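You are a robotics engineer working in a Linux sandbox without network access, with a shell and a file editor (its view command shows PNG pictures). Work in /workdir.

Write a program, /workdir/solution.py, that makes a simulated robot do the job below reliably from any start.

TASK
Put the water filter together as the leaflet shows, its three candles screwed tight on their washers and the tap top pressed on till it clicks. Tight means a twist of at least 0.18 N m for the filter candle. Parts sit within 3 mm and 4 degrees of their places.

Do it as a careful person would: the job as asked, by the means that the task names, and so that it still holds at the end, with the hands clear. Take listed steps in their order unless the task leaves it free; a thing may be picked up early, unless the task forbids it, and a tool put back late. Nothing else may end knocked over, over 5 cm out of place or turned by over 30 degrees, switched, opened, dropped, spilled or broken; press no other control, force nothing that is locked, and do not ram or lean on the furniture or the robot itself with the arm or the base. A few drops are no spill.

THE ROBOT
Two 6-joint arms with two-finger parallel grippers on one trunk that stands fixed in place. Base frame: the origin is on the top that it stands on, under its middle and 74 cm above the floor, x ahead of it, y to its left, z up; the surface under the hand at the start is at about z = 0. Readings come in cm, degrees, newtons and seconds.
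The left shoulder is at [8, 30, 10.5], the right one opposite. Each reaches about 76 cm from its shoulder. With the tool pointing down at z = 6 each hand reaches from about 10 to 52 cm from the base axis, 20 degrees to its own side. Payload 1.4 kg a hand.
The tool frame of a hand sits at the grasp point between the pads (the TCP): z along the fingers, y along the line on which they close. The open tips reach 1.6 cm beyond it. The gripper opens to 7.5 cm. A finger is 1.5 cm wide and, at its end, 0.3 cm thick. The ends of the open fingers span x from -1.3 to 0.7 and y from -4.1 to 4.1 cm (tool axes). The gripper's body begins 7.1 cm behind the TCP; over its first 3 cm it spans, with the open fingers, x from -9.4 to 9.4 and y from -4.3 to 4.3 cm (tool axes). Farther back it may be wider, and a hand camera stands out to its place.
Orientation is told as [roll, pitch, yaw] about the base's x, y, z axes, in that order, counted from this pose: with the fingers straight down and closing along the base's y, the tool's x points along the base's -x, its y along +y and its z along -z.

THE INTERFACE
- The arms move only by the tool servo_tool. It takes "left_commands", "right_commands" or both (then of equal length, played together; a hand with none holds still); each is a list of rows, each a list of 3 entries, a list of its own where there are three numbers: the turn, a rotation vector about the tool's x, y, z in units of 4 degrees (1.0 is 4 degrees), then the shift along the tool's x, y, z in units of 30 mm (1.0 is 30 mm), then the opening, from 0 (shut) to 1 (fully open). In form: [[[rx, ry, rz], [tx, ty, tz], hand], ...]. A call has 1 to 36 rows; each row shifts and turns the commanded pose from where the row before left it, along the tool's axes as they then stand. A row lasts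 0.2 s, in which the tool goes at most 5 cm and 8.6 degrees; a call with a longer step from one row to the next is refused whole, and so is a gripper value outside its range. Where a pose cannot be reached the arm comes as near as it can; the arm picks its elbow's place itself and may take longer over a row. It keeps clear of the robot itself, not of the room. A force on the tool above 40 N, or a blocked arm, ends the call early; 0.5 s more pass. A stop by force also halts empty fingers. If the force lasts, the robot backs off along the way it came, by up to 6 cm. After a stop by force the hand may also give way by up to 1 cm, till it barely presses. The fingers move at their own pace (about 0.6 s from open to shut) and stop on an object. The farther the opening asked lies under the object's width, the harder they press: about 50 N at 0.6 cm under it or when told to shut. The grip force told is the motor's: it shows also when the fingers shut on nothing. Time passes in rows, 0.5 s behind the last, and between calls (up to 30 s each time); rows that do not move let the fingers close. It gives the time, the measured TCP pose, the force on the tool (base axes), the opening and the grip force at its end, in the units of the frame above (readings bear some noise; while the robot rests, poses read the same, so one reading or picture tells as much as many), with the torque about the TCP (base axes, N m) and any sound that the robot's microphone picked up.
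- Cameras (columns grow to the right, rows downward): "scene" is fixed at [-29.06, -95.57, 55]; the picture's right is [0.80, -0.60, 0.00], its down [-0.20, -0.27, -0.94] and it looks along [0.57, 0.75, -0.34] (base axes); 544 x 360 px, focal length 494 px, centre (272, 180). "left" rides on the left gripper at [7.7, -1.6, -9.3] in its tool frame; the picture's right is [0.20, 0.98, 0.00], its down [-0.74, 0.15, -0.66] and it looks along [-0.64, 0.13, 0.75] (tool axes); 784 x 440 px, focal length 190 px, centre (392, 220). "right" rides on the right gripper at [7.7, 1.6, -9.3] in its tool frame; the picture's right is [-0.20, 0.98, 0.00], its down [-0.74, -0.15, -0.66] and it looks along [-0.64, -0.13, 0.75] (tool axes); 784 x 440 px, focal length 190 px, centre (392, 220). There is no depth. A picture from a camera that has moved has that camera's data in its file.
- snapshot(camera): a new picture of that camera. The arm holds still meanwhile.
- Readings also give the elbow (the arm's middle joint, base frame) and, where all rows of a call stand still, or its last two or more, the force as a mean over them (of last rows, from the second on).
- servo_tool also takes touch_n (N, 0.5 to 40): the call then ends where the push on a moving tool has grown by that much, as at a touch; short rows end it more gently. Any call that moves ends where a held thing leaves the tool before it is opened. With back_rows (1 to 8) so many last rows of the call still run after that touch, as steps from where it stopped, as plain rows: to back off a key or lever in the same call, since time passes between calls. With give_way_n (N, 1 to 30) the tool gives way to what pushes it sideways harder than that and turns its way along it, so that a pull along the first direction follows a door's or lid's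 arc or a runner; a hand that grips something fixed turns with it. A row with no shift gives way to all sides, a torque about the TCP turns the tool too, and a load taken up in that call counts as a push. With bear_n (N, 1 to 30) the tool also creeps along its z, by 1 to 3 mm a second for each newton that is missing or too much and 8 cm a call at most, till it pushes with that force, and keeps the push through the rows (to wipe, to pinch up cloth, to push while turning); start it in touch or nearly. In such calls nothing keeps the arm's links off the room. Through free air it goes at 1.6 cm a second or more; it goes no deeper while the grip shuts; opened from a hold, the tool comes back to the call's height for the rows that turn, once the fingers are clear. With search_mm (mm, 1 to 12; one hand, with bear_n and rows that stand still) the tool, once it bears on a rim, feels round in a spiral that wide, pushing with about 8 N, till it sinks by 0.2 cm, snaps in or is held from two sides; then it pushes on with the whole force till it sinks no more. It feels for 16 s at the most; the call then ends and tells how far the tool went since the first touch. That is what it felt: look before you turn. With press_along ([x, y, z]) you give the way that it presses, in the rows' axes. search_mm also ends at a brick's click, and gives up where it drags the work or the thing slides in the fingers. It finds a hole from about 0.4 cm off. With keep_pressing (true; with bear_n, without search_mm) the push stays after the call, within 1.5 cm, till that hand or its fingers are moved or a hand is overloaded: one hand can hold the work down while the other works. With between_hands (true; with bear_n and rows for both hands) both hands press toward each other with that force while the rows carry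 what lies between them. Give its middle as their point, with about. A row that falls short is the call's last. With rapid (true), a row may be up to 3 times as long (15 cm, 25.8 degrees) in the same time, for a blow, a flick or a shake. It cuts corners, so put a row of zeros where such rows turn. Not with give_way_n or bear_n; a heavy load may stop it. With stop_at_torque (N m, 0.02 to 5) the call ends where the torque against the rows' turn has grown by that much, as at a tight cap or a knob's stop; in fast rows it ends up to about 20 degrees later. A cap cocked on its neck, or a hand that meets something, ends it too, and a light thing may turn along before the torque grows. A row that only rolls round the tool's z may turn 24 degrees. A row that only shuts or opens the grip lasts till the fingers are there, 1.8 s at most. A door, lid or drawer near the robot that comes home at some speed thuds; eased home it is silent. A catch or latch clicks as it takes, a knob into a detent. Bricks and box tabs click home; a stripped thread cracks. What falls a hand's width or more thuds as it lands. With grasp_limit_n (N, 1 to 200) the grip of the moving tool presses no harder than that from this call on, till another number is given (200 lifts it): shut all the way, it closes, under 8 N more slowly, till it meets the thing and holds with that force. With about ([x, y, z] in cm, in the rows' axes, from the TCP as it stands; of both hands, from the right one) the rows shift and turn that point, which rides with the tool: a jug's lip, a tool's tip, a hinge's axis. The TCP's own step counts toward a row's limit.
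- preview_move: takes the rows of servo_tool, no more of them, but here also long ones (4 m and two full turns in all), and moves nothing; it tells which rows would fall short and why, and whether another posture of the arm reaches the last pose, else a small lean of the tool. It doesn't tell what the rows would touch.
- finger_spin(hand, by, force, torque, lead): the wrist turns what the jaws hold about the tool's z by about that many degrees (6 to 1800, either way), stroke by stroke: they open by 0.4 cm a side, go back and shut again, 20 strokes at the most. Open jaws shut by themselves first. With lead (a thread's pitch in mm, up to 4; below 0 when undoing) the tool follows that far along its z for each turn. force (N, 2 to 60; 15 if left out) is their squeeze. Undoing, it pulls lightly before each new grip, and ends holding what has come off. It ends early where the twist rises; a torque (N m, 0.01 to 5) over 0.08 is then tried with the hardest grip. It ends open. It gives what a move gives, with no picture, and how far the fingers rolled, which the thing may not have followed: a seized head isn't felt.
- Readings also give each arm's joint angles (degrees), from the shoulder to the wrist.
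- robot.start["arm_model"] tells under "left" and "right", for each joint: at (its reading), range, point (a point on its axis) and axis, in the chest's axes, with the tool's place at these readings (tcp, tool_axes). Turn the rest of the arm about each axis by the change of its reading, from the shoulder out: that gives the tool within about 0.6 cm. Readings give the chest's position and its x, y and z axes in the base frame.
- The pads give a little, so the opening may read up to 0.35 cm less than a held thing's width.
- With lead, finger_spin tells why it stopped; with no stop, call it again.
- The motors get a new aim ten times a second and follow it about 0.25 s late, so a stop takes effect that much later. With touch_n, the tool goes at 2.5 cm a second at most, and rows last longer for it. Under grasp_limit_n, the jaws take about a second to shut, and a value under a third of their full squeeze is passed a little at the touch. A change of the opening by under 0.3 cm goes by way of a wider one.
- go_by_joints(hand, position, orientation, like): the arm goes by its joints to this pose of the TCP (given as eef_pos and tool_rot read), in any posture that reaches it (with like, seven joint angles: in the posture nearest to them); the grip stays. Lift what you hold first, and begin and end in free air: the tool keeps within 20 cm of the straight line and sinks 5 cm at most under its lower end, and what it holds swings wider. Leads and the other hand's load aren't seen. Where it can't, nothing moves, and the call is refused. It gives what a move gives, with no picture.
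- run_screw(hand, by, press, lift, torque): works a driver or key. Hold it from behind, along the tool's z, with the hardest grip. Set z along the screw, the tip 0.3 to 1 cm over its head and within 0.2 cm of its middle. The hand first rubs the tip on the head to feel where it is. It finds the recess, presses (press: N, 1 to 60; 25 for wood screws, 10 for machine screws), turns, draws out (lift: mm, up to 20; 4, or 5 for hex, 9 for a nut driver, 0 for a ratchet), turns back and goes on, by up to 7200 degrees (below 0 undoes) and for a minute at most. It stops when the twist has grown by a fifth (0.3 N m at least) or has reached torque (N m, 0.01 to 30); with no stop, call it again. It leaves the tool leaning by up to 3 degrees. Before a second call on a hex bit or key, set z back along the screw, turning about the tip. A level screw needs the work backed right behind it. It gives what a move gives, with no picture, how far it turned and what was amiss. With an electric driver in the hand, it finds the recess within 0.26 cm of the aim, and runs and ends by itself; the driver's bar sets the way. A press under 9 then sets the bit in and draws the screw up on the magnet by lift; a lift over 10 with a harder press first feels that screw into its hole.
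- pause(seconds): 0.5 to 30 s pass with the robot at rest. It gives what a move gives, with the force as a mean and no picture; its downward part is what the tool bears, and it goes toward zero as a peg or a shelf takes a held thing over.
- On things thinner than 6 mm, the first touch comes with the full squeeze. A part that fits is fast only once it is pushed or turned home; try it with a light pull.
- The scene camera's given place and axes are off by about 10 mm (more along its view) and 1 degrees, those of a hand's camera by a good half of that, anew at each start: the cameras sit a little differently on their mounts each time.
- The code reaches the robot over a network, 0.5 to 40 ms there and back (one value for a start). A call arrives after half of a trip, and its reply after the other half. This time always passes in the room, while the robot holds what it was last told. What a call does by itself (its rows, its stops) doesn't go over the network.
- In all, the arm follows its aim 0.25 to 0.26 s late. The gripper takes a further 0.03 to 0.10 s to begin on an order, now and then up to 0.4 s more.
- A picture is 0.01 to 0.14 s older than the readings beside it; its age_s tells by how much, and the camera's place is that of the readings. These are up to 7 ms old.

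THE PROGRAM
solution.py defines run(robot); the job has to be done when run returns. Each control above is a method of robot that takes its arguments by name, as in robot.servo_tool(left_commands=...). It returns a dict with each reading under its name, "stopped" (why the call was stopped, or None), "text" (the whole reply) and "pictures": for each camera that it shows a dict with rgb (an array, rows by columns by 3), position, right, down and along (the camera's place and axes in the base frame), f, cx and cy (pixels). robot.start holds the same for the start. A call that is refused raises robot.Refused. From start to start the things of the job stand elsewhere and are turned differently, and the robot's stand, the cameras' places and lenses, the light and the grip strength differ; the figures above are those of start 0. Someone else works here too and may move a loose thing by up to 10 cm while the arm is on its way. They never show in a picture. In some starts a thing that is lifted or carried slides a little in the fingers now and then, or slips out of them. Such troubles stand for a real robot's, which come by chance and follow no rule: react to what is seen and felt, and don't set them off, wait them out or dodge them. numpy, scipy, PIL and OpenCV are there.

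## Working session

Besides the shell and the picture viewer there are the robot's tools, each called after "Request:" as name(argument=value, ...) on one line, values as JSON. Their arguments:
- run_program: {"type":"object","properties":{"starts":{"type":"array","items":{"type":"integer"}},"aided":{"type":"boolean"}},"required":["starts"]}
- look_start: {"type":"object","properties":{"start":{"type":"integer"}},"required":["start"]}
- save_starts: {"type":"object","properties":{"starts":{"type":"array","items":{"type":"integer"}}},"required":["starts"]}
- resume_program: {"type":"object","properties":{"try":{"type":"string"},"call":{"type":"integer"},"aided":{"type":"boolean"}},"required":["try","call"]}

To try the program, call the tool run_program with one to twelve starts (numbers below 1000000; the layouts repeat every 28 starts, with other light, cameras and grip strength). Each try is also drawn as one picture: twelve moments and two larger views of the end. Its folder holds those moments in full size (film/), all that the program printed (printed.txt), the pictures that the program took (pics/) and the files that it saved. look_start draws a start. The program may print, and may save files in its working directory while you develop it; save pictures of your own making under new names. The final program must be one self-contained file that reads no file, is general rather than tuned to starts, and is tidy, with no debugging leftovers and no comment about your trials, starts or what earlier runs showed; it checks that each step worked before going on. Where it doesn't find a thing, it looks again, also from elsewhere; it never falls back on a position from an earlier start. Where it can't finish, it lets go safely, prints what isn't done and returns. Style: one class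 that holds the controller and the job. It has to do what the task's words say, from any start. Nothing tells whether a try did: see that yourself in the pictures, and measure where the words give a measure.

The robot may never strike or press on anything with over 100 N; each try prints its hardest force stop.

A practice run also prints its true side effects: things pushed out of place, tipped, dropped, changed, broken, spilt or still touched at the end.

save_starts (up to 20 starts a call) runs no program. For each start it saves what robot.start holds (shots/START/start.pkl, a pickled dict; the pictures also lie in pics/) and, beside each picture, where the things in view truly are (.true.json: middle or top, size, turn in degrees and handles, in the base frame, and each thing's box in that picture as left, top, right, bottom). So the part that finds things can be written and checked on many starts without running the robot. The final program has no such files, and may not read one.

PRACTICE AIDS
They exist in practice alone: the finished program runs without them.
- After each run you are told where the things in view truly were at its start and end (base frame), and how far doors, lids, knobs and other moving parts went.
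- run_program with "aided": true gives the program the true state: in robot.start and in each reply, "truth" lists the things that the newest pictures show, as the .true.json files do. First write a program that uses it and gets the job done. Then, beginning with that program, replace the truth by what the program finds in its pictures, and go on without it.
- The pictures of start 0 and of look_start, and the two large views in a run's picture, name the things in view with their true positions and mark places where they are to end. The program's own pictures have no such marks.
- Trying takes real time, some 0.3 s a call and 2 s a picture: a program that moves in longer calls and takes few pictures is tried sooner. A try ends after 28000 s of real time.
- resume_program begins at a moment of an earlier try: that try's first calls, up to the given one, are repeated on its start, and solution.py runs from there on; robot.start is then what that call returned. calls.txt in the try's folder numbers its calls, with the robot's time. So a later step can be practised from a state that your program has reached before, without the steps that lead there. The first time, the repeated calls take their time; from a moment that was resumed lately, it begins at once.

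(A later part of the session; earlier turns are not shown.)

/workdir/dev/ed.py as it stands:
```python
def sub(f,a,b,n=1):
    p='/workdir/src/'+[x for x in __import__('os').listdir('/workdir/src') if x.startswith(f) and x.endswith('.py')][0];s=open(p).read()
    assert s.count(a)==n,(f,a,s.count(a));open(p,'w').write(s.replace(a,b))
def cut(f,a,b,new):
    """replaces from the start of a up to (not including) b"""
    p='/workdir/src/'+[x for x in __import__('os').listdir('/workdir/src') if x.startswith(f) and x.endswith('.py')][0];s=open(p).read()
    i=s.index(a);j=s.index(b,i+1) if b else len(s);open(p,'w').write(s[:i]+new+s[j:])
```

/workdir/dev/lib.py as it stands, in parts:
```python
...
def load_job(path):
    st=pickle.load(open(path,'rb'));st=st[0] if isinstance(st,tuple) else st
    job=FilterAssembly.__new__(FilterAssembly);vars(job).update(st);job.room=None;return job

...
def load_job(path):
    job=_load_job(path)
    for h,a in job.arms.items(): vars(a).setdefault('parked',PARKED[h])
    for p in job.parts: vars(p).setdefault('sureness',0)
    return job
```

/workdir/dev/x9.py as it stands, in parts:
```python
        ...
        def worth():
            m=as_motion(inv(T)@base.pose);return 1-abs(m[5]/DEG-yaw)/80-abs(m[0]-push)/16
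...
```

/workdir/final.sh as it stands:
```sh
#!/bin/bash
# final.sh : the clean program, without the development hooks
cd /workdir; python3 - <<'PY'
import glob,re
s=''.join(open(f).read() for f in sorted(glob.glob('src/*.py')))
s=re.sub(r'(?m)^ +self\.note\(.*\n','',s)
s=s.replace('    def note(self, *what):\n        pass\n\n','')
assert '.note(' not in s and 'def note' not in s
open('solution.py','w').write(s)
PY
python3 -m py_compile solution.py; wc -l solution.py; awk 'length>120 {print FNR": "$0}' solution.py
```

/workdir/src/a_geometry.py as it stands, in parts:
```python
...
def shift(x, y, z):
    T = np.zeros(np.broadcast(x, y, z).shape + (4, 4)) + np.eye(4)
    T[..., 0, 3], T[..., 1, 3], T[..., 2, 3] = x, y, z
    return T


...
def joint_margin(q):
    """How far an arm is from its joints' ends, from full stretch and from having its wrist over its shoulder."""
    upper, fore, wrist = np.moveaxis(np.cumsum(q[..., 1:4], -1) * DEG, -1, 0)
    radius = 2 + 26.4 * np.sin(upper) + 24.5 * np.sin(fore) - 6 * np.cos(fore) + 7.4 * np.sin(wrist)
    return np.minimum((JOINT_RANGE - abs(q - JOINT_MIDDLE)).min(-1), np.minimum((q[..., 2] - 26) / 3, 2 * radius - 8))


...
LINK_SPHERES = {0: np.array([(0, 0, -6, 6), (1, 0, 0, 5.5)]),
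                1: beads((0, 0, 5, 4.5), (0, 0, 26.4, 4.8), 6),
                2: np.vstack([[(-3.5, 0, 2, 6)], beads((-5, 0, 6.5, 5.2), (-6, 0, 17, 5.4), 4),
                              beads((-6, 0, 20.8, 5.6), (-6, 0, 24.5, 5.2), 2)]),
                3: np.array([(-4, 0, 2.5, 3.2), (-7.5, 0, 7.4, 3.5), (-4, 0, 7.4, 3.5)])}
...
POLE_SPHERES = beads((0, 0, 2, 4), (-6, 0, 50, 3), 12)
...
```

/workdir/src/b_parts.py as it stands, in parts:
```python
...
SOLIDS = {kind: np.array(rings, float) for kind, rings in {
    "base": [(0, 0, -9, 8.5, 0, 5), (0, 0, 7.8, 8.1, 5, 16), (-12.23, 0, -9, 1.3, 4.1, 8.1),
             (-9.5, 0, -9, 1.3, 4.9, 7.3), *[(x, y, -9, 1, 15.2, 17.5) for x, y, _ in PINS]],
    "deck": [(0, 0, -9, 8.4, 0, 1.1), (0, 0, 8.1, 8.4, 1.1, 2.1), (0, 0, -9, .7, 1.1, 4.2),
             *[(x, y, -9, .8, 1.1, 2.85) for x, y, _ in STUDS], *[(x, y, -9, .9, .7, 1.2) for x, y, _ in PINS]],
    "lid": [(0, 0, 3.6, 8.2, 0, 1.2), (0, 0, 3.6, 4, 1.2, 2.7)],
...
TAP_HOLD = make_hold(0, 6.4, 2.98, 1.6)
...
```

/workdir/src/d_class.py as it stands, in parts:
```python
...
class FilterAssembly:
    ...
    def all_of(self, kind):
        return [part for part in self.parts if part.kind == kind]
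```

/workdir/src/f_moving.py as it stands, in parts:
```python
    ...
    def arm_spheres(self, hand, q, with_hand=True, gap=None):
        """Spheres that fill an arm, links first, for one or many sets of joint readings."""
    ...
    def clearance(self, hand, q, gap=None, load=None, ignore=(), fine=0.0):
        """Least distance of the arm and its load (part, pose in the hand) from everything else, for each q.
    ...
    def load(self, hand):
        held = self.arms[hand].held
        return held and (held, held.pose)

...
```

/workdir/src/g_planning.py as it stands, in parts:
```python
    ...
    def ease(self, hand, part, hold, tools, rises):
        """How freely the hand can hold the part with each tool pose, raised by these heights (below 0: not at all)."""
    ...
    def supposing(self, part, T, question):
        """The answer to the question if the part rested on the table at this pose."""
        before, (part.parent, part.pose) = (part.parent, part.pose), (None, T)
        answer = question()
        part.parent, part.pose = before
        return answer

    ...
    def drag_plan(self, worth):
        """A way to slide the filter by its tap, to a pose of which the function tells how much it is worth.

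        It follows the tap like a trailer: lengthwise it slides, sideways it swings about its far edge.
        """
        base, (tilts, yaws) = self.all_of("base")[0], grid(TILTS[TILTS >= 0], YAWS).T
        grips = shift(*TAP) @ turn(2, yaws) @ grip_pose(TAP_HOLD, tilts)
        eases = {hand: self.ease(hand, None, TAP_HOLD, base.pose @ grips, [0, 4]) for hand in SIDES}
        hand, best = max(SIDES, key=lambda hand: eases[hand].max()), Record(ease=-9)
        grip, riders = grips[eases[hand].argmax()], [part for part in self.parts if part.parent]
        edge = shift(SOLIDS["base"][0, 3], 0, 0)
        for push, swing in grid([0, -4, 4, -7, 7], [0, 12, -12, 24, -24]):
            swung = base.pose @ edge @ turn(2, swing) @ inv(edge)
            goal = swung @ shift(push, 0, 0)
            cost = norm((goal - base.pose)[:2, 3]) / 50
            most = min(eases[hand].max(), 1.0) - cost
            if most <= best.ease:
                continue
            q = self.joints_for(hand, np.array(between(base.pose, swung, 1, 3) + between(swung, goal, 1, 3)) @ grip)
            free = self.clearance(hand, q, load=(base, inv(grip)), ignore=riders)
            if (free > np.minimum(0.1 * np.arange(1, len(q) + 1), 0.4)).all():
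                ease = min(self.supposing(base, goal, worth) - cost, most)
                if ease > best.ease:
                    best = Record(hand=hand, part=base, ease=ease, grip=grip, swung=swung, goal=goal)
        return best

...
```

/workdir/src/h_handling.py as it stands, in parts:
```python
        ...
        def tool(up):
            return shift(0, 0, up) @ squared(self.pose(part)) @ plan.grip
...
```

```bash
cd /workdir; grep -vE "checkpoint" runs/052_start673/notes.txt | awk '$1>=96 && $1<=111' | cut -c1-200; python3 - <<'EOF'
import pickle,numpy as np
log=pickle.load(open('runs/052_start673/log.pkl','rb'))
for n in range(98,111):
    name,kw,rep=log[n]
    if name!='servo_tool': continue
    h='left' if 'left_commands' in kw else 'right'
    print(n,h,len(kw[h+'_commands']),rep[h+'_eef_pos'],rep[h+'_tool_rot'],rep[h+'_contact_force'],rep[h+'_finger_gap'],rep[h+'_joint angles'],rep['stopped'])
print(log[107][2]['text'][:700])
EOF
ls runs/052_start673/film | head -20
```

```text
96 look left tap top n30 sh0.90 col0.96 sur4 ok
96 plan base [43.  42.4 -0. ] left 0.63 ('DRAG', array([38.03, 39.19]), np.float64(-3.4589373316140377)) tilt 60 yaw 30 
98 look left tap top n38 sh0.93 col0.98 sur1 ok
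101 MOVED water filter base [40.0, 43.6, 8.8] [38.0, 40.8, 8.8] -116.0 -94.0 0 ([28.1, 40.62, 6.31], [21.34, -42.94, 35.46])
102 MOVED water filter base [38.0, 40.8, 8.8] [38.9, 39.7, 8.8] -94.0 -92.0 0 ([28.89, 39.29, 6.04], [21.34, -42.94, 35.46])
103 MOVED water filter base [38.9, 39.7, 8.8] [35.5, 39.2, 8.8] -92.0 -91.0 0 ([25.37, 38.64, 6.08], [21.34, -42.94, 35.46])
107 MISS 1.77 [1.8, 0.5, -9.2]
107 SETBACK the left hand was held up ['drag', 'draw_back', 'settle', 'insist_on_arrival']
109 look left tap top n37 sh0.80 col0.90 sur1 ok; washer n19 sh1.00 col1.00 sur1 ok; tank n24 sh0.54 col0.76 sur2 BAD
110 SETBACK the left hand did not arrive (out of reach) ['drag', 'come_near', 'go']
99 left 4 [31.25, 47.24, 6.97] [-12.4, -56.6, 15.2] [0.6, 0.5, 1.0] 4.55 [-52.6, -16.6, 0.0, 145.9, 6.8, 48.3, -26.6] None
100 left 1 [31.24, 47.16, 6.8] [-13.2, -56.1, 15.9] [-1.9, -0.8, 1.1] 2.92 [-52.6, -16.2, 0.0, 145.7, 7.1, 48.2, -26.5] None
101 left 21 [28.1, 40.62, 6.31] [-3.4, -54.3, 37.4] [-4.5, 4.0, 2.3] 2.92 [-20.4, -46.1, 0.0, 161.0, 11.4, 100.4, 10.0] None
102 left 4 [28.89, 39.29, 6.04] [-2.8, -54.1, 36.9] [-6.0, 3.7, 2.3] 2.92 [-14.1, -44.0, 0.0, 160.7, 10.7, 105.6, 13.7] None
103 left 13 [25.37, 38.64, 6.08] [-7.5, -54.1, 33.5] [3.8, -0.7, 0.0] 2.92 [-26.1, -60.6, 0.0, 164.0, 22.2, 88.5, 4.3] None
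104 left 2 [25.13, 38.9, 6.13] [-8.6, -54.0, 33.6] [0.5, -2.0, -0.6] 2.93 [-29.8, -60.9, 0.0, 164.0, 22.6, 84.5, 2.2] None
105 left 1 [25.21, 38.76, 6.09] [-8.8, -54.0, 33.3] [0.7, 1.4, 0.0] 2.93 [-29.4, -61.0, 0.0, 164.0, 22.6, 84.4, 2.3] None
106 left 1 [25.2, 38.8, 6.17] [-8.8, -54.2, 33.6] [0.0, 0.4, -0.5] 4.63 [-29.3, -61.2, 0.0, 164.0, 22.6, 84.7, 2.5] None
107 left 4 [25.2, 38.86, 7.84] [-9.3, -57.9, 34.4] [1.8, 0.5, -9.2] 4.63 [-29.2, -65.6, 0.0, 163.1, 24.2, 85.2, 2.8] None
108 left 4 [25.19, 38.88, 7.84] [-9.3, -57.9, 34.5] [2.6, 1.0, -9.7] 4.63 [-29.3, -65.6, 0.0, 163.1, 24.2, 85.1, 2.8] None
110 left 3 [25.19, 38.88, 7.84] [-9.3, -57.9, 34.5] [2.9, 0.4, -9.1] 4.63 [-29.3, -65.6, 0.0, 163.1, 24.2, 85.1, 2.8] None
time_s: 173.8
left_eef_pos: [25.2, 38.86, 7.84]
left_tool_rot: [-9.3, -57.9, 34.4]
left_contact_force: [1.8, 0.5, -9.2]
left_torque: [0.69, -1.12, 0.12]
left_finger_gap: 4.63
left_grip_force: 0.0
left_joint angles: [-29.2, -65.6, 0.0, 163.1, 24.2, 85.2, 2.8]
left_elbow: [-13.37, 19.08, 21.67]
left hand out of reach, approached as far as the arm can: row 4 (row 4: the arm would meet the robot's body; short by 0.8 cm and 2.0 degrees)
right_eef_pos: [21.34, -42.94, 35.46]
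right_tool_rot: [0.4, -51.9, -40.4]
right_contact_force: [-0.3, 0.2, -1.2]
right_torque: [0.01, 0.03, -0.05]
right_finger_gap: 7.5
right_grip_force: 0.0
right_joint angles: [-40.5, -29.7, 0.0, 79.8, 78.0, 89.6, -0.1]
right_elb
00_0s.png
01_17s.png
02_43s.png
03_58s.png
04_71s.png
05_85s.png
06_107s.png
07_120s.png
08_136s.png
09_152s.png
10_179s.png
11_190s.png
```

```bash
cd /workdir; cat > dev/_e.py <<'EOF'
from ed import *
sub('g','''        edge = shift(SOLIDS["base"][0, 3], 0, 0)
        for push''','''        edge = shift(SOLIDS["base"][0, 3], 0, 0)

        def onward():
            leaving = self.ease(hand, None, TAP_HOLD, base.pose @ grip[None], [0, 4])[0]
            return min(leaving, worth()) if leaving > 0.5 else -1
        for push''')
sub('g','self.supposing(base, goal, worth) - cost','self.supposing(base, goal, onward) - cost')
EOF
(cd dev; python3 _e.py); sed -n 128,165p src/g_planning.py; cat > dev/t61.py <<'EOF'
from lib import *
job=load_job('runs/052_start673/ck_s107.pkl')
base=job.all_of('base')[0]
h='left';q=job.arms[h].q;print(q, job.clearance(h,q[None],fine=1.4), joint_margin(q))
S=job.arm_spheres(h,q[None])[0]
d=norm(S[:,None,:3]-POLE_SPHERES[:,:3],axis=-1)-S[:,None,3]-POLE_SPHERES[:,3];print(d.min(),np.unravel_index(d.argmin(),d.shape))
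links=sum(map(len,LINK_SPHERES.values()));up,tool=S[None,:7],S[links:][::-2,None]
print((norm((tool-up)[...,:3],axis=-1)-tool[...,3]-up[...,3]).min())
EOF
python3 dev/t61.py; time python3 dev/mc2.py seal 140
```

```text
                best = max(best, plan, key=lambda plan: plan.ease)
            if best.ease > 1.2:
                break
        return best

    def drag_plan(self, worth):
        """A way to slide the filter by its tap, to a pose of which the function tells how much it is worth.

        It follows the tap like a trailer: lengthwise it slides, sideways it swings about its far edge.
        """
        base, (tilts, yaws) = self.all_of("base")[0], grid(TILTS[TILTS >= 0], YAWS).T
        grips = shift(*TAP) @ turn(2, yaws) @ grip_pose(TAP_HOLD, tilts)
        eases = {hand: self.ease(hand, None, TAP_HOLD, base.pose @ grips, [0, 4]) for hand in SIDES}
        hand, best = max(SIDES, key=lambda hand: eases[hand].max()), Record(ease=-9)
        grip, riders = grips[eases[hand].argmax()], [part for part in self.parts if part.parent]
        edge = shift(SOLIDS["base"][0, 3], 0, 0)

        def onward():
            leaving = self.ease(hand, None, TAP_HOLD, base.pose @ grip[None], [0, 4])[0]
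            return min(leaving, worth()) if leaving > 0.5 else -1
        for push, swing in grid([0, -4, 4, -7, 7], [0, 12, -12, 24, -24]):
            swung = base.pose @ edge @ turn(2, swing) @ inv(edge)
            goal = swung @ shift(push, 0, 0)
            cost = norm((goal - base.pose)[:2, 3]) / 50
            most = min(eases[hand].max(), 1.0) - cost
            if most <= best.ease:
                continue
            q = self.joints_for(hand, np.array(between(base.pose, swung, 1, 3) + between(swung, goal, 1, 3)) @ grip)
            free = self.clearance(hand, q, load=(base, inv(grip)), ignore=riders)
            if (free > np.minimum(0.1 * np.arange(1, len(q) + 1), 0.4)).all():
                ease = min(self.supposing(base, goal, onward) - cost, most)
                if ease > best.ease:
                    best = Record(hand=hand, part=base, ease=ease, grip=grip, swung=swung, goal=goal)
        return best

    def easing_move(self, part, seat):
        """The best move that makes a part easier to fit: of the part itself, or of another that is in the way."""
        def access():
[ 29.17 -65.59 163.04  24.31   4.86  -2.79] [-0.4] 10.644502543687604
13.233504485763456 (np.int64(8), np.int64(5))
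1.4882250394249832
12 039_start628 at [49. 13.] dir 63 gap 0.7 axis -15 direct -0.8 | 1s
63 043_start91 at [45. 16.] dir 71 gap 2.4 axis -30 direct -0.8 | 1s
91 043_start91 at [46. -4.] dir -65 gap 0.6 axis 120 direct -0.8 | 2s
119 043_start91 at [53.  7.] dir 9 gap 2.0 axis 105 direct -0.8 | 1s
seal 4 of 140 fail; drags 43
real	4m18.683s
user	8m15.607s
sys	0m1.797s
```

View /workdir/runs/052_start673/film/11_190s.png

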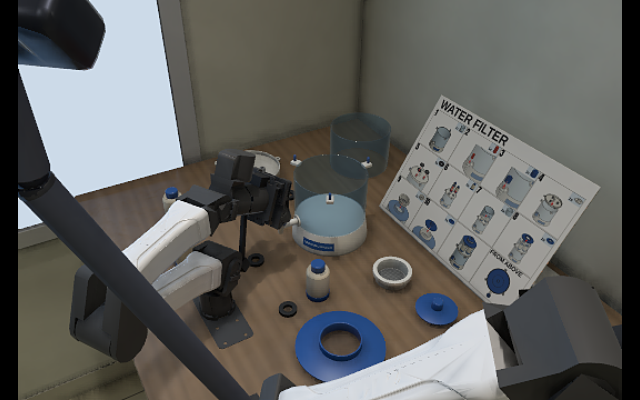

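```bash
cd /workdir; cat > dev/_e.py <<'EOF'
from ed import *
sub('g','''            leaving = self.ease(hand, None, TAP_HOLD, base.pose @ grip[None], [0, 4])[0]
            return min(leaving, worth()) if leaving > 0.5 else -1
''','''            return min(self.ease(hand, None, TAP_HOLD, base.pose @ grip[None], [0, 4])[0], worth())
''')
EOF
(cd dev; python3 _e.py); python3 dev/mc2.py seal 0 12 63 91 119; ./final.sh; cp solution.py /tmp/final_v3.py; cp -r src /tmp/src_bak11
```

```text
12 039_start628 at [49. 13.] dir 63 gap 0.7 axis -15 direct -0.8 | 1s
63 043_start91 at [45. 16.] dir 71 gap 2.4 axis -30 direct -0.8 | 1s
91 043_start91 at [46. -4.] dir -65 gap 0.6 axis 120 direct -0.8 | 2s
119 043_start91 at [53.  7.] dir 9 gap 2.0 axis 105 direct -0.8 | 1s
seal 4 of 4 fail; drags 0
2158 solution.py
```

Request:
run_program(starts=[124,125,126,127,128,129,130,131,132,133,134,135])

```text
start 124: the program ran to its end; ended at 957 s after 666 calls; force stops 0; side effects: none; picture: runs/053_start124/film.png
truly, at the start (base frame, cm): water filter base middle [41.8, 4.8, 8.8], turned -94.0 degrees; tap seal middle [11.2, -3.1, 1.3], turned 118.0 degrees; candle deck middle [32.6, 33.3, 2.1], turned -86.0 degrees; sealing washer middle [16.0, 25.3, 0.4], turned -86.0 degrees; sealing washer middle [40.9, -11.5, 0.4], turned 49.0 degrees; sealing washer middle [10.3, -14.4, 0.4], turned 96.0 degrees; upper tank middle [55.3, 28.8, 5.6], turned 166.0 degrees; filter lid middle [30.5, -25.5, 1.4], turned -90.0 degrees; strainer cup middle [50.0, -10.9, 1.4], turned -91.0 degrees; filler cap middle [48.3, -23.7, 1.5], turned -7.0 degrees; filter candle middle [22.8, -7.6, 4.2], turned -50.0 degrees; filter candle middle [16.0, 17.9, 4.2], turned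 155.0 degrees; filter candle middle [20.2, 5.2, 4.2], turned -4.0 degrees; idli mould middle [46.5, -42.3, 2.1], turned -110.0 degrees; idli mould middle [30.0, -43.3, 2.1], turned -55.0 degrees; water filter leaflet middle [66.9, -15.0, 13.3], turned -90.0 degrees
truly, at the end (base frame, cm): water filter base middle [41.3, 5.5, 8.8], turned -101.0 degrees; candle deck middle [43.9, 4.9, 17.4], turned -102.0 degrees; upper tank middle [43.2, 5.1, 22.0], turned 132.0 degrees; filter lid middle [43.2, 5.1, 28.3], turned -64.0 degrees; strainer cup middle [43.2, 5.1, 29.3], turned -78.0 degrees; filler cap middle [43.1, 5.2, 31.5], turned 61.0 degrees; tap top middle [31.1, 7.5, 8.7], turned 111.0 degrees; filter candle middle [44.4, 1.1, 21.4], turned -45.0 degrees; filter candle middle [38.9, 6.0, 21.4], turned 98.0 degrees; filter candle middle [45.9, 8.3, 21.4], turned -20.0 degrees; idli mould middle [30.0, -43.3, 2.1], turned -55.0 degrees; idli mould middle [27.9, -59.0, 2.1], turned -90.0 degrees; idli mould middle [46.5, -42.3, 2.1], turned -110.0 degrees; steamer hood middle [51.0, -60.0, 8.8], turned -90.0 degrees
Setback: the candle has slipped out of the fingers.
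Setback: the base is not where it was.
Setback: the lid needs another grip.
The water filter is put together; its candles are tight at 0.51, 0.33, 0.38 N m.

start 125: the program ran to its end; ended at 850 s after 560 calls; force stops 0; side effects: none; picture: runs/053_start125/film.png
truly, at the start (base frame, cm): water filter base middle [39.7, 15.0, 8.8], turned -90.0 degrees; candle deck middle [26.0, 46.5, 2.1], turned -129.0 degrees; sealing washer middle [34.8, 2.0, 0.4], turned -172.0 degrees; sealing washer middle [32.4, -9.5, 0.4], turned -85.0 degrees; upper tank middle [57.2, 40.2, 5.6], turned 168.0 degrees; filter lid middle [16.5, -12.3, 1.4], turned 97.0 degrees; strainer cup middle [49.5, -1.3, 1.4], turned -71.0 degrees; filler cap middle [44.2, -16.0, 1.5], turned -77.0 degrees; tap top middle [16.0, 2.9, 1.6], turned -49.0 degrees; filter candle middle [16.6, 23.4, 4.2], turned 87.0 degrees; filter candle middle [29.8, 28.6, 4.2], turned -92.0 degrees; filter candle middle [12.4, 13.0, 4.2], turned 60.0 degrees; idli mould middle [46.5, -32.3, 2.1], turned -110.0 degrees; idli mould middle [30.0, -33.3, 2.1], turned -55.0 degrees; steamer hood middle [51.0, -50.0, 8.8], turned -90.0 degrees; idli mould middle [27.9, -49.0, 2.1], turned -90.0 degrees
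truly, at the end (base frame, cm): water filter base middle [40.2, 18.7, 8.8], turned -117.0 degrees; candle deck middle [41.0, 17.4, 17.4], turned 122.0 degrees; upper tank middle [41.8, 17.8, 22.0], turned 144.0 degrees; filter lid middle [41.8, 17.8, 28.3], turned 157.0 degrees; strainer cup middle [41.8, 17.7, 29.3], turned -77.0 degrees; filler cap middle [41.7, 17.8, 31.5], turned -43.0 degrees; tap top middle [30.9, 23.5, 8.7], turned -37.0 degrees; filter candle middle [38.1, 19.8, 21.4], turned 46.0 degrees; filter candle middle [41.9, 13.7, 21.4], turned 173.0 degrees; idli mould middle [27.9, -49.0, 2.1], turned -90.0 degrees; idli mould middle [30.0, -33.3, 2.1], turned -55.0 degrees; post knob middle [23.0, -62.0, 1.1], turned -90.0 degrees; steamer hood middle [51.0, -50.0, 8.8], turned -90.0 degrees; steamer dish middle [37.5, -66.0, 7.9], turned -90.0 degrees; peg block middle [23.2, -71.0, 0.8], turned -90.0 degrees; idli mould middle [46.5, -32.3, 2.1], turned -110.0 degrees
The water filter is put together; its candles are tight at 0.45, 0.44, 0.23 N m.

start 126: the program ran to its end; ended at 912 s after 601 calls; force stops 0; side effects: none; picture: runs/053_start126/film.png
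truly, at the start (base frame, cm): water filter base middle [40.7, 5.6, 8.8], turned -90.0 degrees; candle deck middle [34.7, 36.6, 2.1], turned 6.0 degrees; sealing washer middle [19.4, 12.7, 0.4], turned -138.0 degrees; sealing washer middle [35.1, -8.6, 0.4], turned -86.0 degrees; sealing washer middle [21.0, 3.1, 0.4], turned 159.0 degrees; upper tank middle [63.5, 26.8, 5.6], turned -21.0 degrees; filter lid middle [20.3, -16.7, 1.4], turned 11.0 degrees; strainer cup middle [48.0, -10.3, 1.4], turned 19.0 degrees; filler cap middle [51.1, -22.3, 1.5], turned -1.0 degrees; tap top middle [36.1, -17.1, 1.6], turned 67.0 degrees; filter candle middle [16.0, 33.0, 4.2], turned -21.0 degrees; filter candle middle [8.0, 16.0, 4.2], turned -41.0 degrees; filter candle middle [22.6, 21.4, 4.2], turned -66.0 degrees; idli mould middle [46.5, -37.3, 2.1], turned -110.0 degrees; idli mould middle [30.0, -38.3, 2.1], turned -55.0 degrees; steamer hood middle [51.0, -55.0, 8.8], turned -90.0 degrees
truly, at the end (base frame, cm): water filter base middle [40.8, 7.8, 8.8], turned -106.0 degrees; candle deck middle [43.4, 7.0, 17.4], turned -106.0 degrees; upper tank middle [42.7, 7.3, 22.0], turned -55.0 degrees; filter lid middle [42.7, 7.3, 28.3], turned 62.0 degrees; strainer cup middle [42.7, 7.3, 29.3], turned -9.0 degrees; filler cap middle [42.7, 7.4, 31.5], turned 68.0 degrees; tap top middle [30.8, 10.6, 8.7], turned 86.0 degrees; idli mould middle [30.0, -38.3, 2.1], turned -55.0 degrees; idli mould middle [27.9, -54.0, 2.1], turned -90.0 degrees; steamer hood middle [51.0, -55.0, 8.8], turned -90.0 degrees; post knob middle [23.0, -67.0, 1.1], turned -90.0 degrees; idli mould middle [46.5, -37.3, 2.1], turned -110.0 degrees
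Setback: the lid is not where it was.
The water filter is put together; its candles are tight at 0.34, 0.34, 0.31 N m.

start 127: the program ran to its end; ended at 1148 s after 720 calls; force stops 0; side effects: none; picture: runs/053_start127/film.png
truly, at the start (base frame, cm): water filter base middle [39.7, 5.0, 8.8], turned -90.0 degrees; tap seal middle [14.6, -2.9, 1.3], turned -162.0 degrees; candle deck middle [33.8, 34.2, 2.1], turned -89.0 degrees; sealing washer middle [36.6, -9.6, 0.4], turned 50.0 degrees; sealing washer middle [13.1, -10.0, 0.4], turned 88.0 degrees; sealing washer middle [27.5, -8.9, 0.4], turned -63.0 degrees; upper tank middle [62.3, 24.4, 5.6], turned -88.0 degrees; filter lid middle [30.5, -25.5, 1.4], turned -90.0 degrees; strainer cup middle [49.1, -12.8, 1.4], turned 88.0 degrees; filler cap middle [48.9, -24.3, 1.5], turned -82.0 degrees; filter candle middle [19.3, 32.9, 4.2], turned 63.0 degrees; filter candle middle [30.7, 19.2, 4.2], turned 110.0 degrees; filter candle middle [16.7, 8.0, 4.2], turned 66.0 degrees; idli mould middle [46.5, -42.3, 2.1], turned -110.0 degrees; idli mould middle [30.0, -43.3, 2.1], turned -55.0 degrees; water filter leaflet middle [66.9, -15.0, 13.3], turned -90.0 degrees
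truly, at the end (base frame, cm): water filter base middle [39.9, 5.8, 8.8], turned -95.0 degrees; candle deck middle [42.7, 5.5, 17.4], turned -95.0 degrees; upper tank middle [41.9, 5.5, 22.0], turned -106.0 degrees; filter lid middle [41.9, 5.5, 28.3], turned -65.0 degrees; strainer cup middle [41.9, 5.5, 29.3], turned 66.0 degrees; filler cap middle [41.9, 5.5, 31.5], turned -15.0 degrees; tap top middle [29.6, 6.6, 8.7], turned -45.0 degrees; filter candle middle [37.6, 5.9, 21.4], turned -15.0 degrees; filter candle middle [43.6, 1.7, 21.4], turned 78.0 degrees; filter candle middle [44.2, 9.0, 21.4], turned 119.0 degrees; idli mould middle [30.0, -43.3, 2.1], turned -55.0 degrees; idli mould middle [27.9, -59.0, 2.1], turned -90.0 degrees; idli mould middle [46.5, -42.3, 2.1], turned -110.0 degrees; steamer hood middle [51.0, -60.0, 8.8], turned -90.0 degrees
Setback: the washer is not where it was.
Setback: the strainer is not where it was.
Setback: the strainer is not where it was.
Setback: the strainer does not go in.
Setback: there is no room to set the strainer down.
Setback: the strainer does not go in.
Setback: there is no room to set the strainer down.
Setback: there is no room to set the strainer down.
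Setback: the cap needs another grip.
The water filter is put together; its candles are tight at 0.34, 0.35, 0.42 N m.

start 128: the program ran to its end; ended at 718 s after 263 calls; force stops 0; side effects: none; picture: runs/053_start128/film.png
truly, at the start (base frame, cm): water filter base middle [39.7, 35.0, 8.8], turned -90.0 degrees; candle deck middle [34.3, 64.4, 2.1], turned -89.0 degrees; sealing washer middle [19.0, 17.6, 0.4], turned -97.0 degrees; sealing washer middle [15.8, 35.0, 0.4], turned 43.0 degrees; sealing washer middle [18.7, 24.6, 0.4], turned -131.0 degrees; upper tank middle [58.5, 59.1, 5.6], turned 75.0 degrees; filter lid middle [30.5, 4.5, 1.4], turned -90.0 degrees; strainer cup middle [47.6, 18.0, 1.4], turned -82.0 degrees; filler cap middle [47.3, 4.5, 1.5], turned -96.0 degrees; tap top middle [35.0, 19.7, 1.6], turned -158.0 degrees; filter candle middle [13.2, 48.7, 4.2], turned -24.0 degrees; filter candle middle [13.6, 57.6, 4.2], turned -36.0 degrees; filter candle middle [21.9, 48.3, 4.2], turned -20.0 degrees; steamer hood middle [51.0, -30.0, 8.8], turned -90.0 degrees; idli mould middle [27.9, -29.0, 2.1], turned -90.0 degrees; steamer dish middle [37.5, -46.0, 7.9], turned -90.0 degrees
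truly, at the end (base frame, cm): water filter base middle [39.7, 35.0, 8.8], turned -90.0 degrees; tap seal middle [29.3, 35.1, 8.1], turned 18.0 degrees; candle deck middle [34.3, 64.4, 2.1], turned -89.0 degrees; sealing washer middle [19.0, 17.6, 0.4], turned -97.0 degrees; sealing washer middle [15.8, 35.0, 0.4], turned 43.0 degrees; sealing washer middle [18.7, 24.6, 0.4], turned -131.0 degrees; upper tank middle [58.5, 59.1, 5.6], turned 75.0 degrees; filter lid middle [30.5, 4.5, 1.4], turned -90.0 degrees; strainer cup middle [47.6, 18.0, 1.4], turned -82.0 degrees; filler cap middle [47.3, 4.5, 1.5], turned -96.0 degrees; tap top middle [35.0, 19.7, 1.6], turned -158.0 degrees; filter candle middle [13.2, 48.7, 4.2], turned -24.0 degrees; filter candle middle [13.6, 57.6, 4.2], turned -36.0 degrees; filter candle middle [21.9, 48.3, 4.2], turned -20.0 degrees; steamer dish middle [37.5, -46.0, 7.9], turned -90.0 degrees; idli mould middle [27.9, -29.0, 2.1], turned -90.0 degrees
Setback: the tap top is not where it was.
Setback: the tap top is not where it was.
Setback: the tap top is not where it was.
Setback: the tap top is not where it was.
Setback: the tap top is not where it was.
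Setback: the tap top is not where it was.
Setback: the tap top is not where it was.
Setback: the tap top is not where it was.
Setback: the tap top is not where it was.
Setback: the tap top is not where it was.
Not fitted: tap top, deck, washer, washer, washer, candle, candle, candle, tank, lid, strainer, cap (the tap top is not where it was).

start 129: the program ran to its end; ended at 999 s after 652 calls; force stops 0; side effects: none; picture: runs/053_start129/film.png
truly, at the start (base frame, cm): water filter base middle [37.7, 34.6, 8.8], turned -90.0 degrees; tap seal middle [18.9, 30.0, 1.3], turned 68.0 degrees; candle deck middle [33.8, 63.7, 2.1], turned -97.0 degrees; sealing washer middle [33.0, 12.8, 0.4], turned 34.0 degrees; sealing washer middle [14.9, 24.8, 0.4], turned -93.0 degrees; sealing washer middle [33.0, 20.3, 0.4], turned 137.0 degrees; upper tank middle [64.2, 52.7, 5.6], turned 162.0 degrees; filter lid middle [19.9, 6.5, 1.4], turned 90.0 degrees; strainer cup middle [44.6, 16.8, 1.4], turned 81.0 degrees; filler cap middle [49.5, 3.5, 1.5], turned 100.0 degrees; tap top middle [40.5, 3.8, 1.6], turned -69.0 degrees; filter candle middle [32.9, 48.5, 4.2], turned -23.0 degrees; filter candle middle [15.6, 39.9, 4.2], turned -39.0 degrees; steamer hood middle [51.5, -30.0, 8.8], turned -89.0 degrees; idli mould middle [27.9, -29.0, 2.1], turned -90.0 degrees; steamer dish middle [37.5, -46.0, 7.9], turned -90.0 degrees
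truly, at the end (base frame, cm): water filter base middle [36.9, 34.9, 8.8], turned -95.0 degrees; candle deck middle [39.6, 34.7, 17.4], turned -96.0 degrees; upper tank middle [38.7, 34.8, 22.0], turned 157.0 degrees; filter lid middle [38.8, 34.8, 28.3], turned 169.0 degrees; strainer cup middle [38.8, 34.7, 29.3], turned 99.0 degrees; filler cap middle [38.7, 34.8, 31.5], turned 139.0 degrees; tap top middle [26.5, 35.9, 8.7], turned -64.0 degrees; filter candle middle [40.4, 30.9, 21.4], turned -37.0 degrees; filter candle middle [41.1, 38.2, 21.4], turned -118.0 degrees; filter candle middle [34.5, 35.2, 21.4], turned -137.0 degrees; steamer dish middle [37.5, -46.0, 7.9], turned -90.0 degrees; idli middle [26.2, -63.7, 1.5], turned -90.0 degrees; steamer hood middle [51.5, -30.0, 8.8], turned -89.0 degrees; idli middle [34.0, -63.7, 1.5], turned -90.0 degrees; idli middle [41.8, -63.7, 1.5], turned -90.0 degrees
Setback: the washer is not where it was.
Setback: the tank does not go in.
The water filter is put together; its candles are tight at 0.30, 0.39, 0.35 N m.

start 130: the program ran to its end; ended at 848 s after 560 calls; force stops 0; side effects: none; picture: runs/053_start130/film.png
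truly, at the start (base frame, cm): water filter base middle [38.1, 19.1, 8.8], turned -88.0 degrees; candle deck middle [26.8, 45.9, 2.1], turned -96.0 degrees; sealing washer middle [20.1, 0.3, 0.4], turned 7.0 degrees; sealing washer middle [5.1, 7.3, 0.4], turned 102.0 degrees; sealing washer middle [12.2, -0.4, 0.4], turned 178.0 degrees; upper tank middle [52.1, 44.0, 5.6], turned -91.0 degrees; filter lid middle [27.4, -12.2, 1.4], turned -88.0 degrees; strainer cup middle [42.1, 2.8, 1.4], turned -12.0 degrees; filler cap middle [43.1, -13.6, 1.5], turned -153.0 degrees; tap top middle [19.9, 13.2, 1.6], turned -65.0 degrees; filter candle middle [20.4, 21.6, 4.2], turned 0.0 degrees; filter candle middle [12.1, 19.4, 4.2], turned -144.0 degrees; filter candle middle [18.3, 30.7, 4.2], turned -41.0 degrees; idli mould middle [41.5, -32.3, 2.1], turned -110.0 degrees; idli mould middle [25.0, -33.3, 2.1], turned -55.0 degrees; steamer hood middle [46.0, -50.0, 8.8], turned -90.0 degrees
truly, at the end (base frame, cm): water filter base middle [37.5, 19.8, 8.8], turned -97.0 degrees; candle deck middle [38.8, 18.9, 17.4], turned 143.0 degrees; upper tank middle [39.4, 19.6, 22.0], turned -132.0 degrees; filter lid middle [39.4, 19.6, 28.3], turned -36.0 degrees; strainer cup middle [39.5, 19.6, 29.3], turned -11.0 degrees; filler cap middle [39.5, 19.6, 31.5], turned -121.0 degrees; tap top middle [27.2, 21.0, 8.7], turned -73.0 degrees; filter candle middle [35.2, 20.2, 21.4], turned -98.0 degrees; idli mould middle [22.9, -49.0, 2.1], turned -90.0 degrees; idli mould middle [25.0, -33.3, 2.1], turned -55.0 degrees; steamer hood middle [46.0, -50.0, 8.8], turned -90.0 degrees; idli mould middle [41.5, -32.3, 2.1], turned -110.0 degrees; steamer dish middle [32.5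, -66.0, 7.9], turned -90.0 degrees; peg block middle [18.2, -71.0, 0.8], turned -90.0 degrees
The water filter is put together; its candles are tight at 0.44, 0.27, 0.31 N m.

start 131: the program ran to its end; ended at 802 s after 527 calls; force stops 0; side effects: none; picture: runs/053_start131/film.png
truly, at the start (base frame, cm): water filter base middle [42.8, 24.6, 8.8], turned -91.0 degrees; tap seal middle [18.6, 28.0, 1.3], turned -104.0 degrees; candle deck middle [32.9, 54.5, 2.1], turned -90.0 degrees; sealing washer middle [35.7, 39.1, 0.4], turned -130.0 degrees; sealing washer middle [14.1, 5.9, 0.4], turned 69.0 degrees; sealing washer middle [23.7, 13.8, 0.4], turned -173.0 degrees; upper tank middle [56.4, 48.3, 5.6], turned -64.0 degrees; filter lid middle [30.7, -0.8, 1.4], turned -90.0 degrees; strainer cup middle [49.0, 7.9, 1.4], turned -88.0 degrees; filler cap middle [50.2, -3.9, 1.5], turned -91.0 degrees; tap top middle [32.6, 10.8, 1.6], turned -76.0 degrees; filter candle middle [26.6, 23.8, 4.2], turned 79.0 degrees; filter candle middle [17.6, 45.9, 4.2], turned 99.0 degrees; filter candle middle [16.0, 18.2, 4.2], turned -49.0 degrees; idli mould middle [46.5, -22.3, 2.1], turned -110.0 degrees; steamer hood middle [51.0, -40.0, 8.8], turned -90.0 degrees
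truly, at the end (base frame, cm): water filter base middle [42.1, 25.7, 8.8], turned -101.0 degrees; candle deck middle [44.7, 25.2, 17.4], turned -102.0 degrees; upper tank middle [43.9, 25.4, 22.0], turned -87.0 degrees; filter lid middle [44.0, 25.4, 28.3], turned -42.0 degrees; strainer cup middle [44.0, 25.3, 29.3], turned -69.0 degrees; filler cap middle [44.0, 25.3, 31.5], turned -58.0 degrees; tap top middle [31.9, 27.8, 8.7], turned -77.0 degrees; filter candle middle [46.7, 28.5, 21.4], turned 29.0 degrees; filter candle middle [45.2, 21.4, 21.4], turned -36.0 degrees; filter candle middle [39.8, 26.3, 21.4], turned -64.0 degrees; idli mould middle [27.9, -39.0, 2.1], turned -90.0 degrees; post knob middle [23.0, -52.0, 1.1], turned -90.0 degrees; steamer hood middle [51.0, -40.0, 8.8], turned -90.0 degrees; steamer dish middle [37.5, -56.0, 7.9], turned -90.0 degrees; idli mould middle [30.0, -23.3, 2.1], turned -55.0 degrees
The water filter is put together; its candles are tight at 0.39, 0.29, 0.34 N m.

start 132: the program ran to its end; ended at 832 s after 552 calls; force stops 0; side effects: none; picture: runs/053_start132/film.png
truly, at the start (base frame, cm): water filter base middle [39.7, 5.0, 8.8], turned -90.0 degrees; candle deck middle [28.5, 35.3, 2.1], turned -1.0 degrees; sealing washer middle [14.4, 10.0, 0.4], turned -13.0 degrees; sealing washer middle [22.7, -0.2, 0.4], turned -74.0 degrees; sealing washer middle [23.7, -11.3, 0.4], turned -36.0 degrees; upper tank middle [56.5, 36.1, 5.6], turned -169.0 degrees; filter lid middle [23.9, -24.4, 1.4], turned -88.0 degrees; strainer cup middle [49.6, -11.9, 1.4], turned -104.0 degrees; filler cap middle [47.8, -24.5, 1.5], turned -21.0 degrees; tap top middle [45.3, 18.7, 1.6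], turned -15.0 degrees; filter candle middle [15.6, -3.2, 4.2], turned 101.0 degrees; filter candle middle [13.6, 21.6, 4.2], turned -71.0 degrees; filter candle middle [33.7, 19.3, 4.2], turned -176.0 degrees; idli mould middle [46.5, -42.3, 2.1], turned -110.0 degrees; idli mould middle [30.0, -43.3, 2.1], turned -55.0 degrees; water filter leaflet middle [66.9, -15.0, 13.3], turned -90.0 degrees
truly, at the end (base frame, cm): water filter base middle [39.4, 5.3, 8.8], turned -94.0 degrees; candle deck middle [42.1, 5.2, 17.4], turned -94.0 degrees; sealing washer middle [37.0, 5.6, 16.8], turned -44.0 degrees; upper tank middle [41.3, 5.2, 22.0], turned 146.0 degrees; filter lid middle [41.4, 5.2, 28.3], turned -49.0 degrees; strainer cup middle [41.4, 5.2, 29.3], turned -83.0 degrees; filler cap middle [41.3, 5.2, 31.5], turned 15.0 degrees; filter candle middle [43.6, 8.7, 21.4], turned 123.0 degrees; filter candle middle [37.0, 5.5, 21.4], turned -141.0 degrees; filter candle middle [43.0, 1.4, 21.4], turned 151.0 degrees; idli mould middle [30.0, -43.3, 2.1], turned -55.0 degrees; idli mould middle [27.9, -59.0, 2.1], turned -90.0 degrees; idli mould middle [46.5, -42.3, 2.1], turned -110.0 degrees; steamer hood middle [51.0, -60.0, 8.8], turned -90.0 degrees
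The water filter is put together; its candles are tight at 0.30, 0.30, 0.38 N m.

start 133: the program ran to its end; ended at 869 s after 565 calls; force stops 0; side effects: none; picture: runs/053_start133/film.png
truly, at the start (base frame, cm): water filter base middle [32.3, 10.4, 8.8], turned -91.0 degrees; tap seal middle [22.5, -2.3, 1.3], turned 177.0 degrees; candle deck middle [28.8, 37.9, 2.1], turned -85.0 degrees; sealing washer middle [12.7, -10.0, 0.4], turned -10.0 degrees; sealing washer middle [9.5, 6.3, 0.4], turned 44.0 degrees; sealing washer middle [10.7, -3.2, 0.4], turned -160.0 degrees; upper tank middle [51.1, 36.5, 5.6], turned -15.0 degrees; filter lid middle [25.5, -20.5, 1.4], turned -90.0 degrees; strainer cup middle [40.8, -5.5, 1.4], turned -87.0 degrees; filler cap middle [43.9, -20.1, 1.5], turned -14.0 degrees; tap top middle [16.6, -2.3, 1.6], turned 159.0 degrees; filter candle middle [14.1, 40.9, 4.2], turned 9.0 degrees; filter candle middle [14.2, 17.3, 4.2], turned 151.0 degrees; filter candle middle [1.1, 11.8, 4.2], turned -151.0 degrees; idli mould middle [41.5, -37.3, 2.1], turned -110.0 degrees; idli mould middle [25.0, -38.3, 2.1], turned -55.0 degrees
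truly, at the end (base frame, cm): water filter base middle [31.9, 11.5, 8.8], turned -100.0 degrees; candle deck middle [33.2, 10.5, 17.4], turned 139.0 degrees; upper tank middle [33.8, 11.1, 22.0], turned -64.0 degrees; filter lid middle [33.8, 11.2, 28.3], turned -61.0 degrees; strainer cup middle [33.8, 11.2, 29.3], turned -139.0 degrees; filler cap middle [33.8, 11.2, 31.5], turned 30.0 degrees; tap top middle [21.7, 13.3, 8.7], turned -148.0 degrees; filter candle middle [29.6, 12.0, 21.4], turned -137.0 degrees; filter candle middle [36.5, 14.4, 21.4], turned -117.0 degrees; filter candle middle [35.1, 7.2, 21.4], turned -153.0 degrees; idli mould middle [25.0, -38.3, 2.1], turned -55.0 degrees; idli mould middle [22.9, -54.0, 2.1], turned -90.0 degrees; steamer hood middle [46.0, -55.0, 8.8], turned -90.0 degrees; idli mould middle [41.5, -37.3, 2.1], turned -110.0 degrees; post knob middle [18.0, -67.0, 1.1], turned -90.0 degrees
The water filter is put together; its candles are tight at 0.36, 0.40, 0.45 N m.

start 134: the program ran to its end; ended at 900 s after 595 calls; force stops 0; side effects: none; picture: runs/053_start134/film.png
truly, at the start (base frame, cm): water filter base middle [36.0, 12.5, 8.8], turned -91.0 degrees; tap seal middle [26.3, -1.8, 1.3], turned 72.0 degrees; candle deck middle [27.6, 39.6, 2.1], turned -179.0 degrees; sealing washer middle [19.3, -7.1, 0.4], turned 44.0 degrees; sealing washer middle [6.8, 5.6, 0.4], turned -175.0 degrees; sealing washer middle [17.1, 2.5, 0.4], turned -27.0 degrees; upper tank middle [49.0, 35.1, 5.6], turned 104.0 degrees; filter lid middle [25.5, -20.5, 1.4], turned -90.0 degrees; strainer cup middle [42.1, -7.5, 1.4], turned -38.0 degrees; filler cap middle [41.4, -19.7, 1.5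], turned -102.0 degrees; tap top middle [9.8, -13.0, 1.6], turned 39.0 degrees; filter candle middle [15.0, 24.5, 4.2], turned -66.0 degrees; filter candle middle [57.2, 18.8, 4.2], turned 139.0 degrees; filter candle middle [15.8, 10.5, 4.2], turned -16.0 degrees; idli mould middle [41.5, -37.3, 2.1], turned -110.0 degrees; idli mould middle [25.0, -38.3, 2.1], turned -55.0 degrees
truly, at the end (base frame, cm): water filter base middle [35.8, 13.3, 8.8], turned -97.0 degrees; candle deck middle [37.1, 12.4, 17.4], turned 143.0 degrees; upper tank middle [37.7, 13.0, 22.0], turned 69.0 degrees; filter lid middle [37.7, 13.0, 28.3], turned -58.0 degrees; strainer cup middle [37.7, 13.1, 29.3], turned -56.0 degrees; filler cap middle [37.8, 13.1, 31.5], turned -78.0 degrees; tap top middle [25.5, 14.5, 8.7], turned 113.0 degrees; filter candle middle [33.4, 13.6, 21.4], turned -146.0 degrees; filter candle middle [40.1, 16.4, 21.4], turned 129.0 degrees; idli mould middle [25.0, -38.3, 2.1], turned -55.0 degrees; idli mould middle [22.9, -54.0, 2.1], turned -90.0 degrees; steamer hood middle [46.0, -55.0, 8.8], turned -90.0 degrees; idli mould middle [41.5, -37.3, 2.1], turned -110.0 degrees; post knob middle [18.0, -67.0, 1.1], turned -90.0 degrees
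Setback: the left hand was held up.
Setback: no free path for the left hand.
The water filter is put together; its candles are tight at 0.37, 0.47, 0.47 N m.

start 135: the program ran to its end; ended at 924 s after 606 calls; force stops 0; side effects: none; picture: runs/053_start135/film.png
truly, at the start (base frame, cm): water filter base middle [39.7, 15.0, 8.8], turned -90.0 degrees; tap seal middle [54.6, 5.5, 1.3], turned 156.0 degrees; candle deck middle [32.9, 44.5, 2.1], turned -90.0 degrees; sealing washer middle [17.2, 3.9, 0.4], turned 138.0 degrees; upper tank middle [53.6, 37.5, 5.6], turned -97.0 degrees; filter lid middle [31.8, -15.4, 1.4], turned -90.0 degrees; strainer cup middle [50.2, -3.2, 1.4], turned -90.0 degrees; filler cap middle [50.5, -14.4, 1.5], turned -93.0 degrees; filter candle middle [32.2, 30.3, 4.2], turned 161.0 degrees; filter candle middle [60.6, 23.3, 4.2], turned -109.0 degrees; idli mould middle [46.5, -32.3, 2.1], turned -110.0 degrees; idli mould middle [30.0, -33.3, 2.1], turned -55.0 degrees; steamer hood middle [51.0, -50.0, 8.8], turned -90.0 degrees; idli mould middle [27.9, -49.0, 2.1], turned -90.0 degrees; water filter leaflet middle [66.9, -5.0, 13.3], turned -90.0 degrees; steamer dish middle [37.5, -66.0, 7.9], turned -90.0 degrees
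truly, at the end (base frame, cm): water filter base middle [39.2, 17.6, 8.8], turned -113.0 degrees; candle deck middle [41.7, 16.5, 17.4], turned -113.0 degrees; upper tank middle [40.9, 16.9, 22.0], turned -129.0 degrees; filter lid middle [41.0, 16.8, 28.3], turned -59.0 degrees; strainer cup middle [41.0, 16.9, 29.3], turned -107.0 degrees; filler cap middle [41.1, 16.9, 31.5], turned -77.0 degrees; filter candle middle [37.0, 18.6, 21.4], turned -50.0 degrees; filter candle middle [41.4, 12.7, 21.4], turned 99.0 degrees; filter candle middle [44.2, 19.4, 21.4], turned -132.0 degrees; idli mould middle [27.9, -49.0, 2.1], turned -90.0 degrees; idli mould middle [30.0, -33.3, 2.1], turned -55.0 degrees; post knob middle [23.0, -62.0, 1.1], turned -90.0 degrees; steamer hood middle [51.0, -50.0, 8.8], turned -90.0 degrees; idli mould middle [46.5, -32.3, 2.1], turned -110.0 degrees; steamer dish middle [37.5, -66.0, 7.9], turned -90.0 degrees; peg block middle [23.2, -71.0, 0.8], turned -90.0 degrees
Setback: no free path for the left hand.
The water filter is put together; its candles are tight at 0.33, 0.38, 0.51 N m.
```

```bash
cd /workdir; ls runs/053_start128; ls runs/053_start128/pics | wc -l; ls runs/053_start128/pics | sed -n 1,60p | tr '\n' ' '; sed -n 30,80p runs/053_start128/calls.txt | cut -c1-160
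```

```text
calls.txt
film
film.png
pics
printed.txt
solution.py
230
000_left.json 000_left.png 000_right.json 000_right.png 000_scene.json 000_scene.png 003_left.json 003_left.png 005_right.json 005_right.png 009_left.json 009_left.png 012_right.json 012_right.png 015_left.json 015_left.png 017_right.json 017_right.png 020_left.json 020_left.png 023_right.json 023_right.png 026_left.json 026_left.png 028_right.json 028_right.png 032_left.json 032_left.png 035_right.json 035_right.png 039_left.json 039_left.png 042_right.json 042_right.png 046_left.json 046_left.png 049_right.json 049_right.png 051_left.json 051_left.png 054_left.json 054_left.png 056_left.json 056_left.png 060_left.json 060_left.png 063_left.json 063_left.png 067_right.json 067_right.png 069_right.json 069_right.png 072_right.json 072_right.png 074_right.json 074_right.png 076_right.json 076_right.png 079_left.json 079_left.png 30 95.8 s servo_tool
31 95.8 s snapshot
32 104.9 s servo_tool
33 110.2 s servo_tool
34 110.2 s snapshot
35 118.9 s servo_tool
36 118.9 s snapshot
37 121.6 s servo_tool
38 121.6 s snapshot
39 125.3 s servo_tool
40 125.3 s snapshot
41 129.0 s servo_tool
42 129.0 s snapshot
43 137.7 s servo_tool
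44 140.0 s servo_tool
45 140.1 s snapshot
46 148.4 s servo_tool
47 148.4 s snapshot
48 157.3 s servo_tool
49 158.4 s servo_tool
50 158.4 s snapshot
51 162.4 s servo_tool
52 162.5 s snapshot
53 166.5 s servo_tool
54 166.5 s snapshot
55 169.3 s servo_tool
56 169.3 s snapshot
57 173.4 s servo_tool
58 173.4 s snapshot
59 181.4 s servo_tool
60 181.4 s snapshot
61 189.9 s servo_tool
62 197.8 s servo_tool
63 198.9 s servo_tool
64 198.9 s snapshot
65 200.3 s servo_tool
66 200.4 s snapshot
67 201.3 s servo_tool
68 202.0 s servo_tool
69 202.8 s servo_tool
70 203.7 s servo_tool
71 205.0 s servo_tool
72 205.0 s snapshot
73 213.1 s servo_tool
74 214.1 s servo_tool
75 214.1 s snapshot
76 216.3 s servo_tool
77 216.3 s snapshot
78 217.5 s servo_tool
79 217.5 s snapshot
80 218.5 s servo_tool
```

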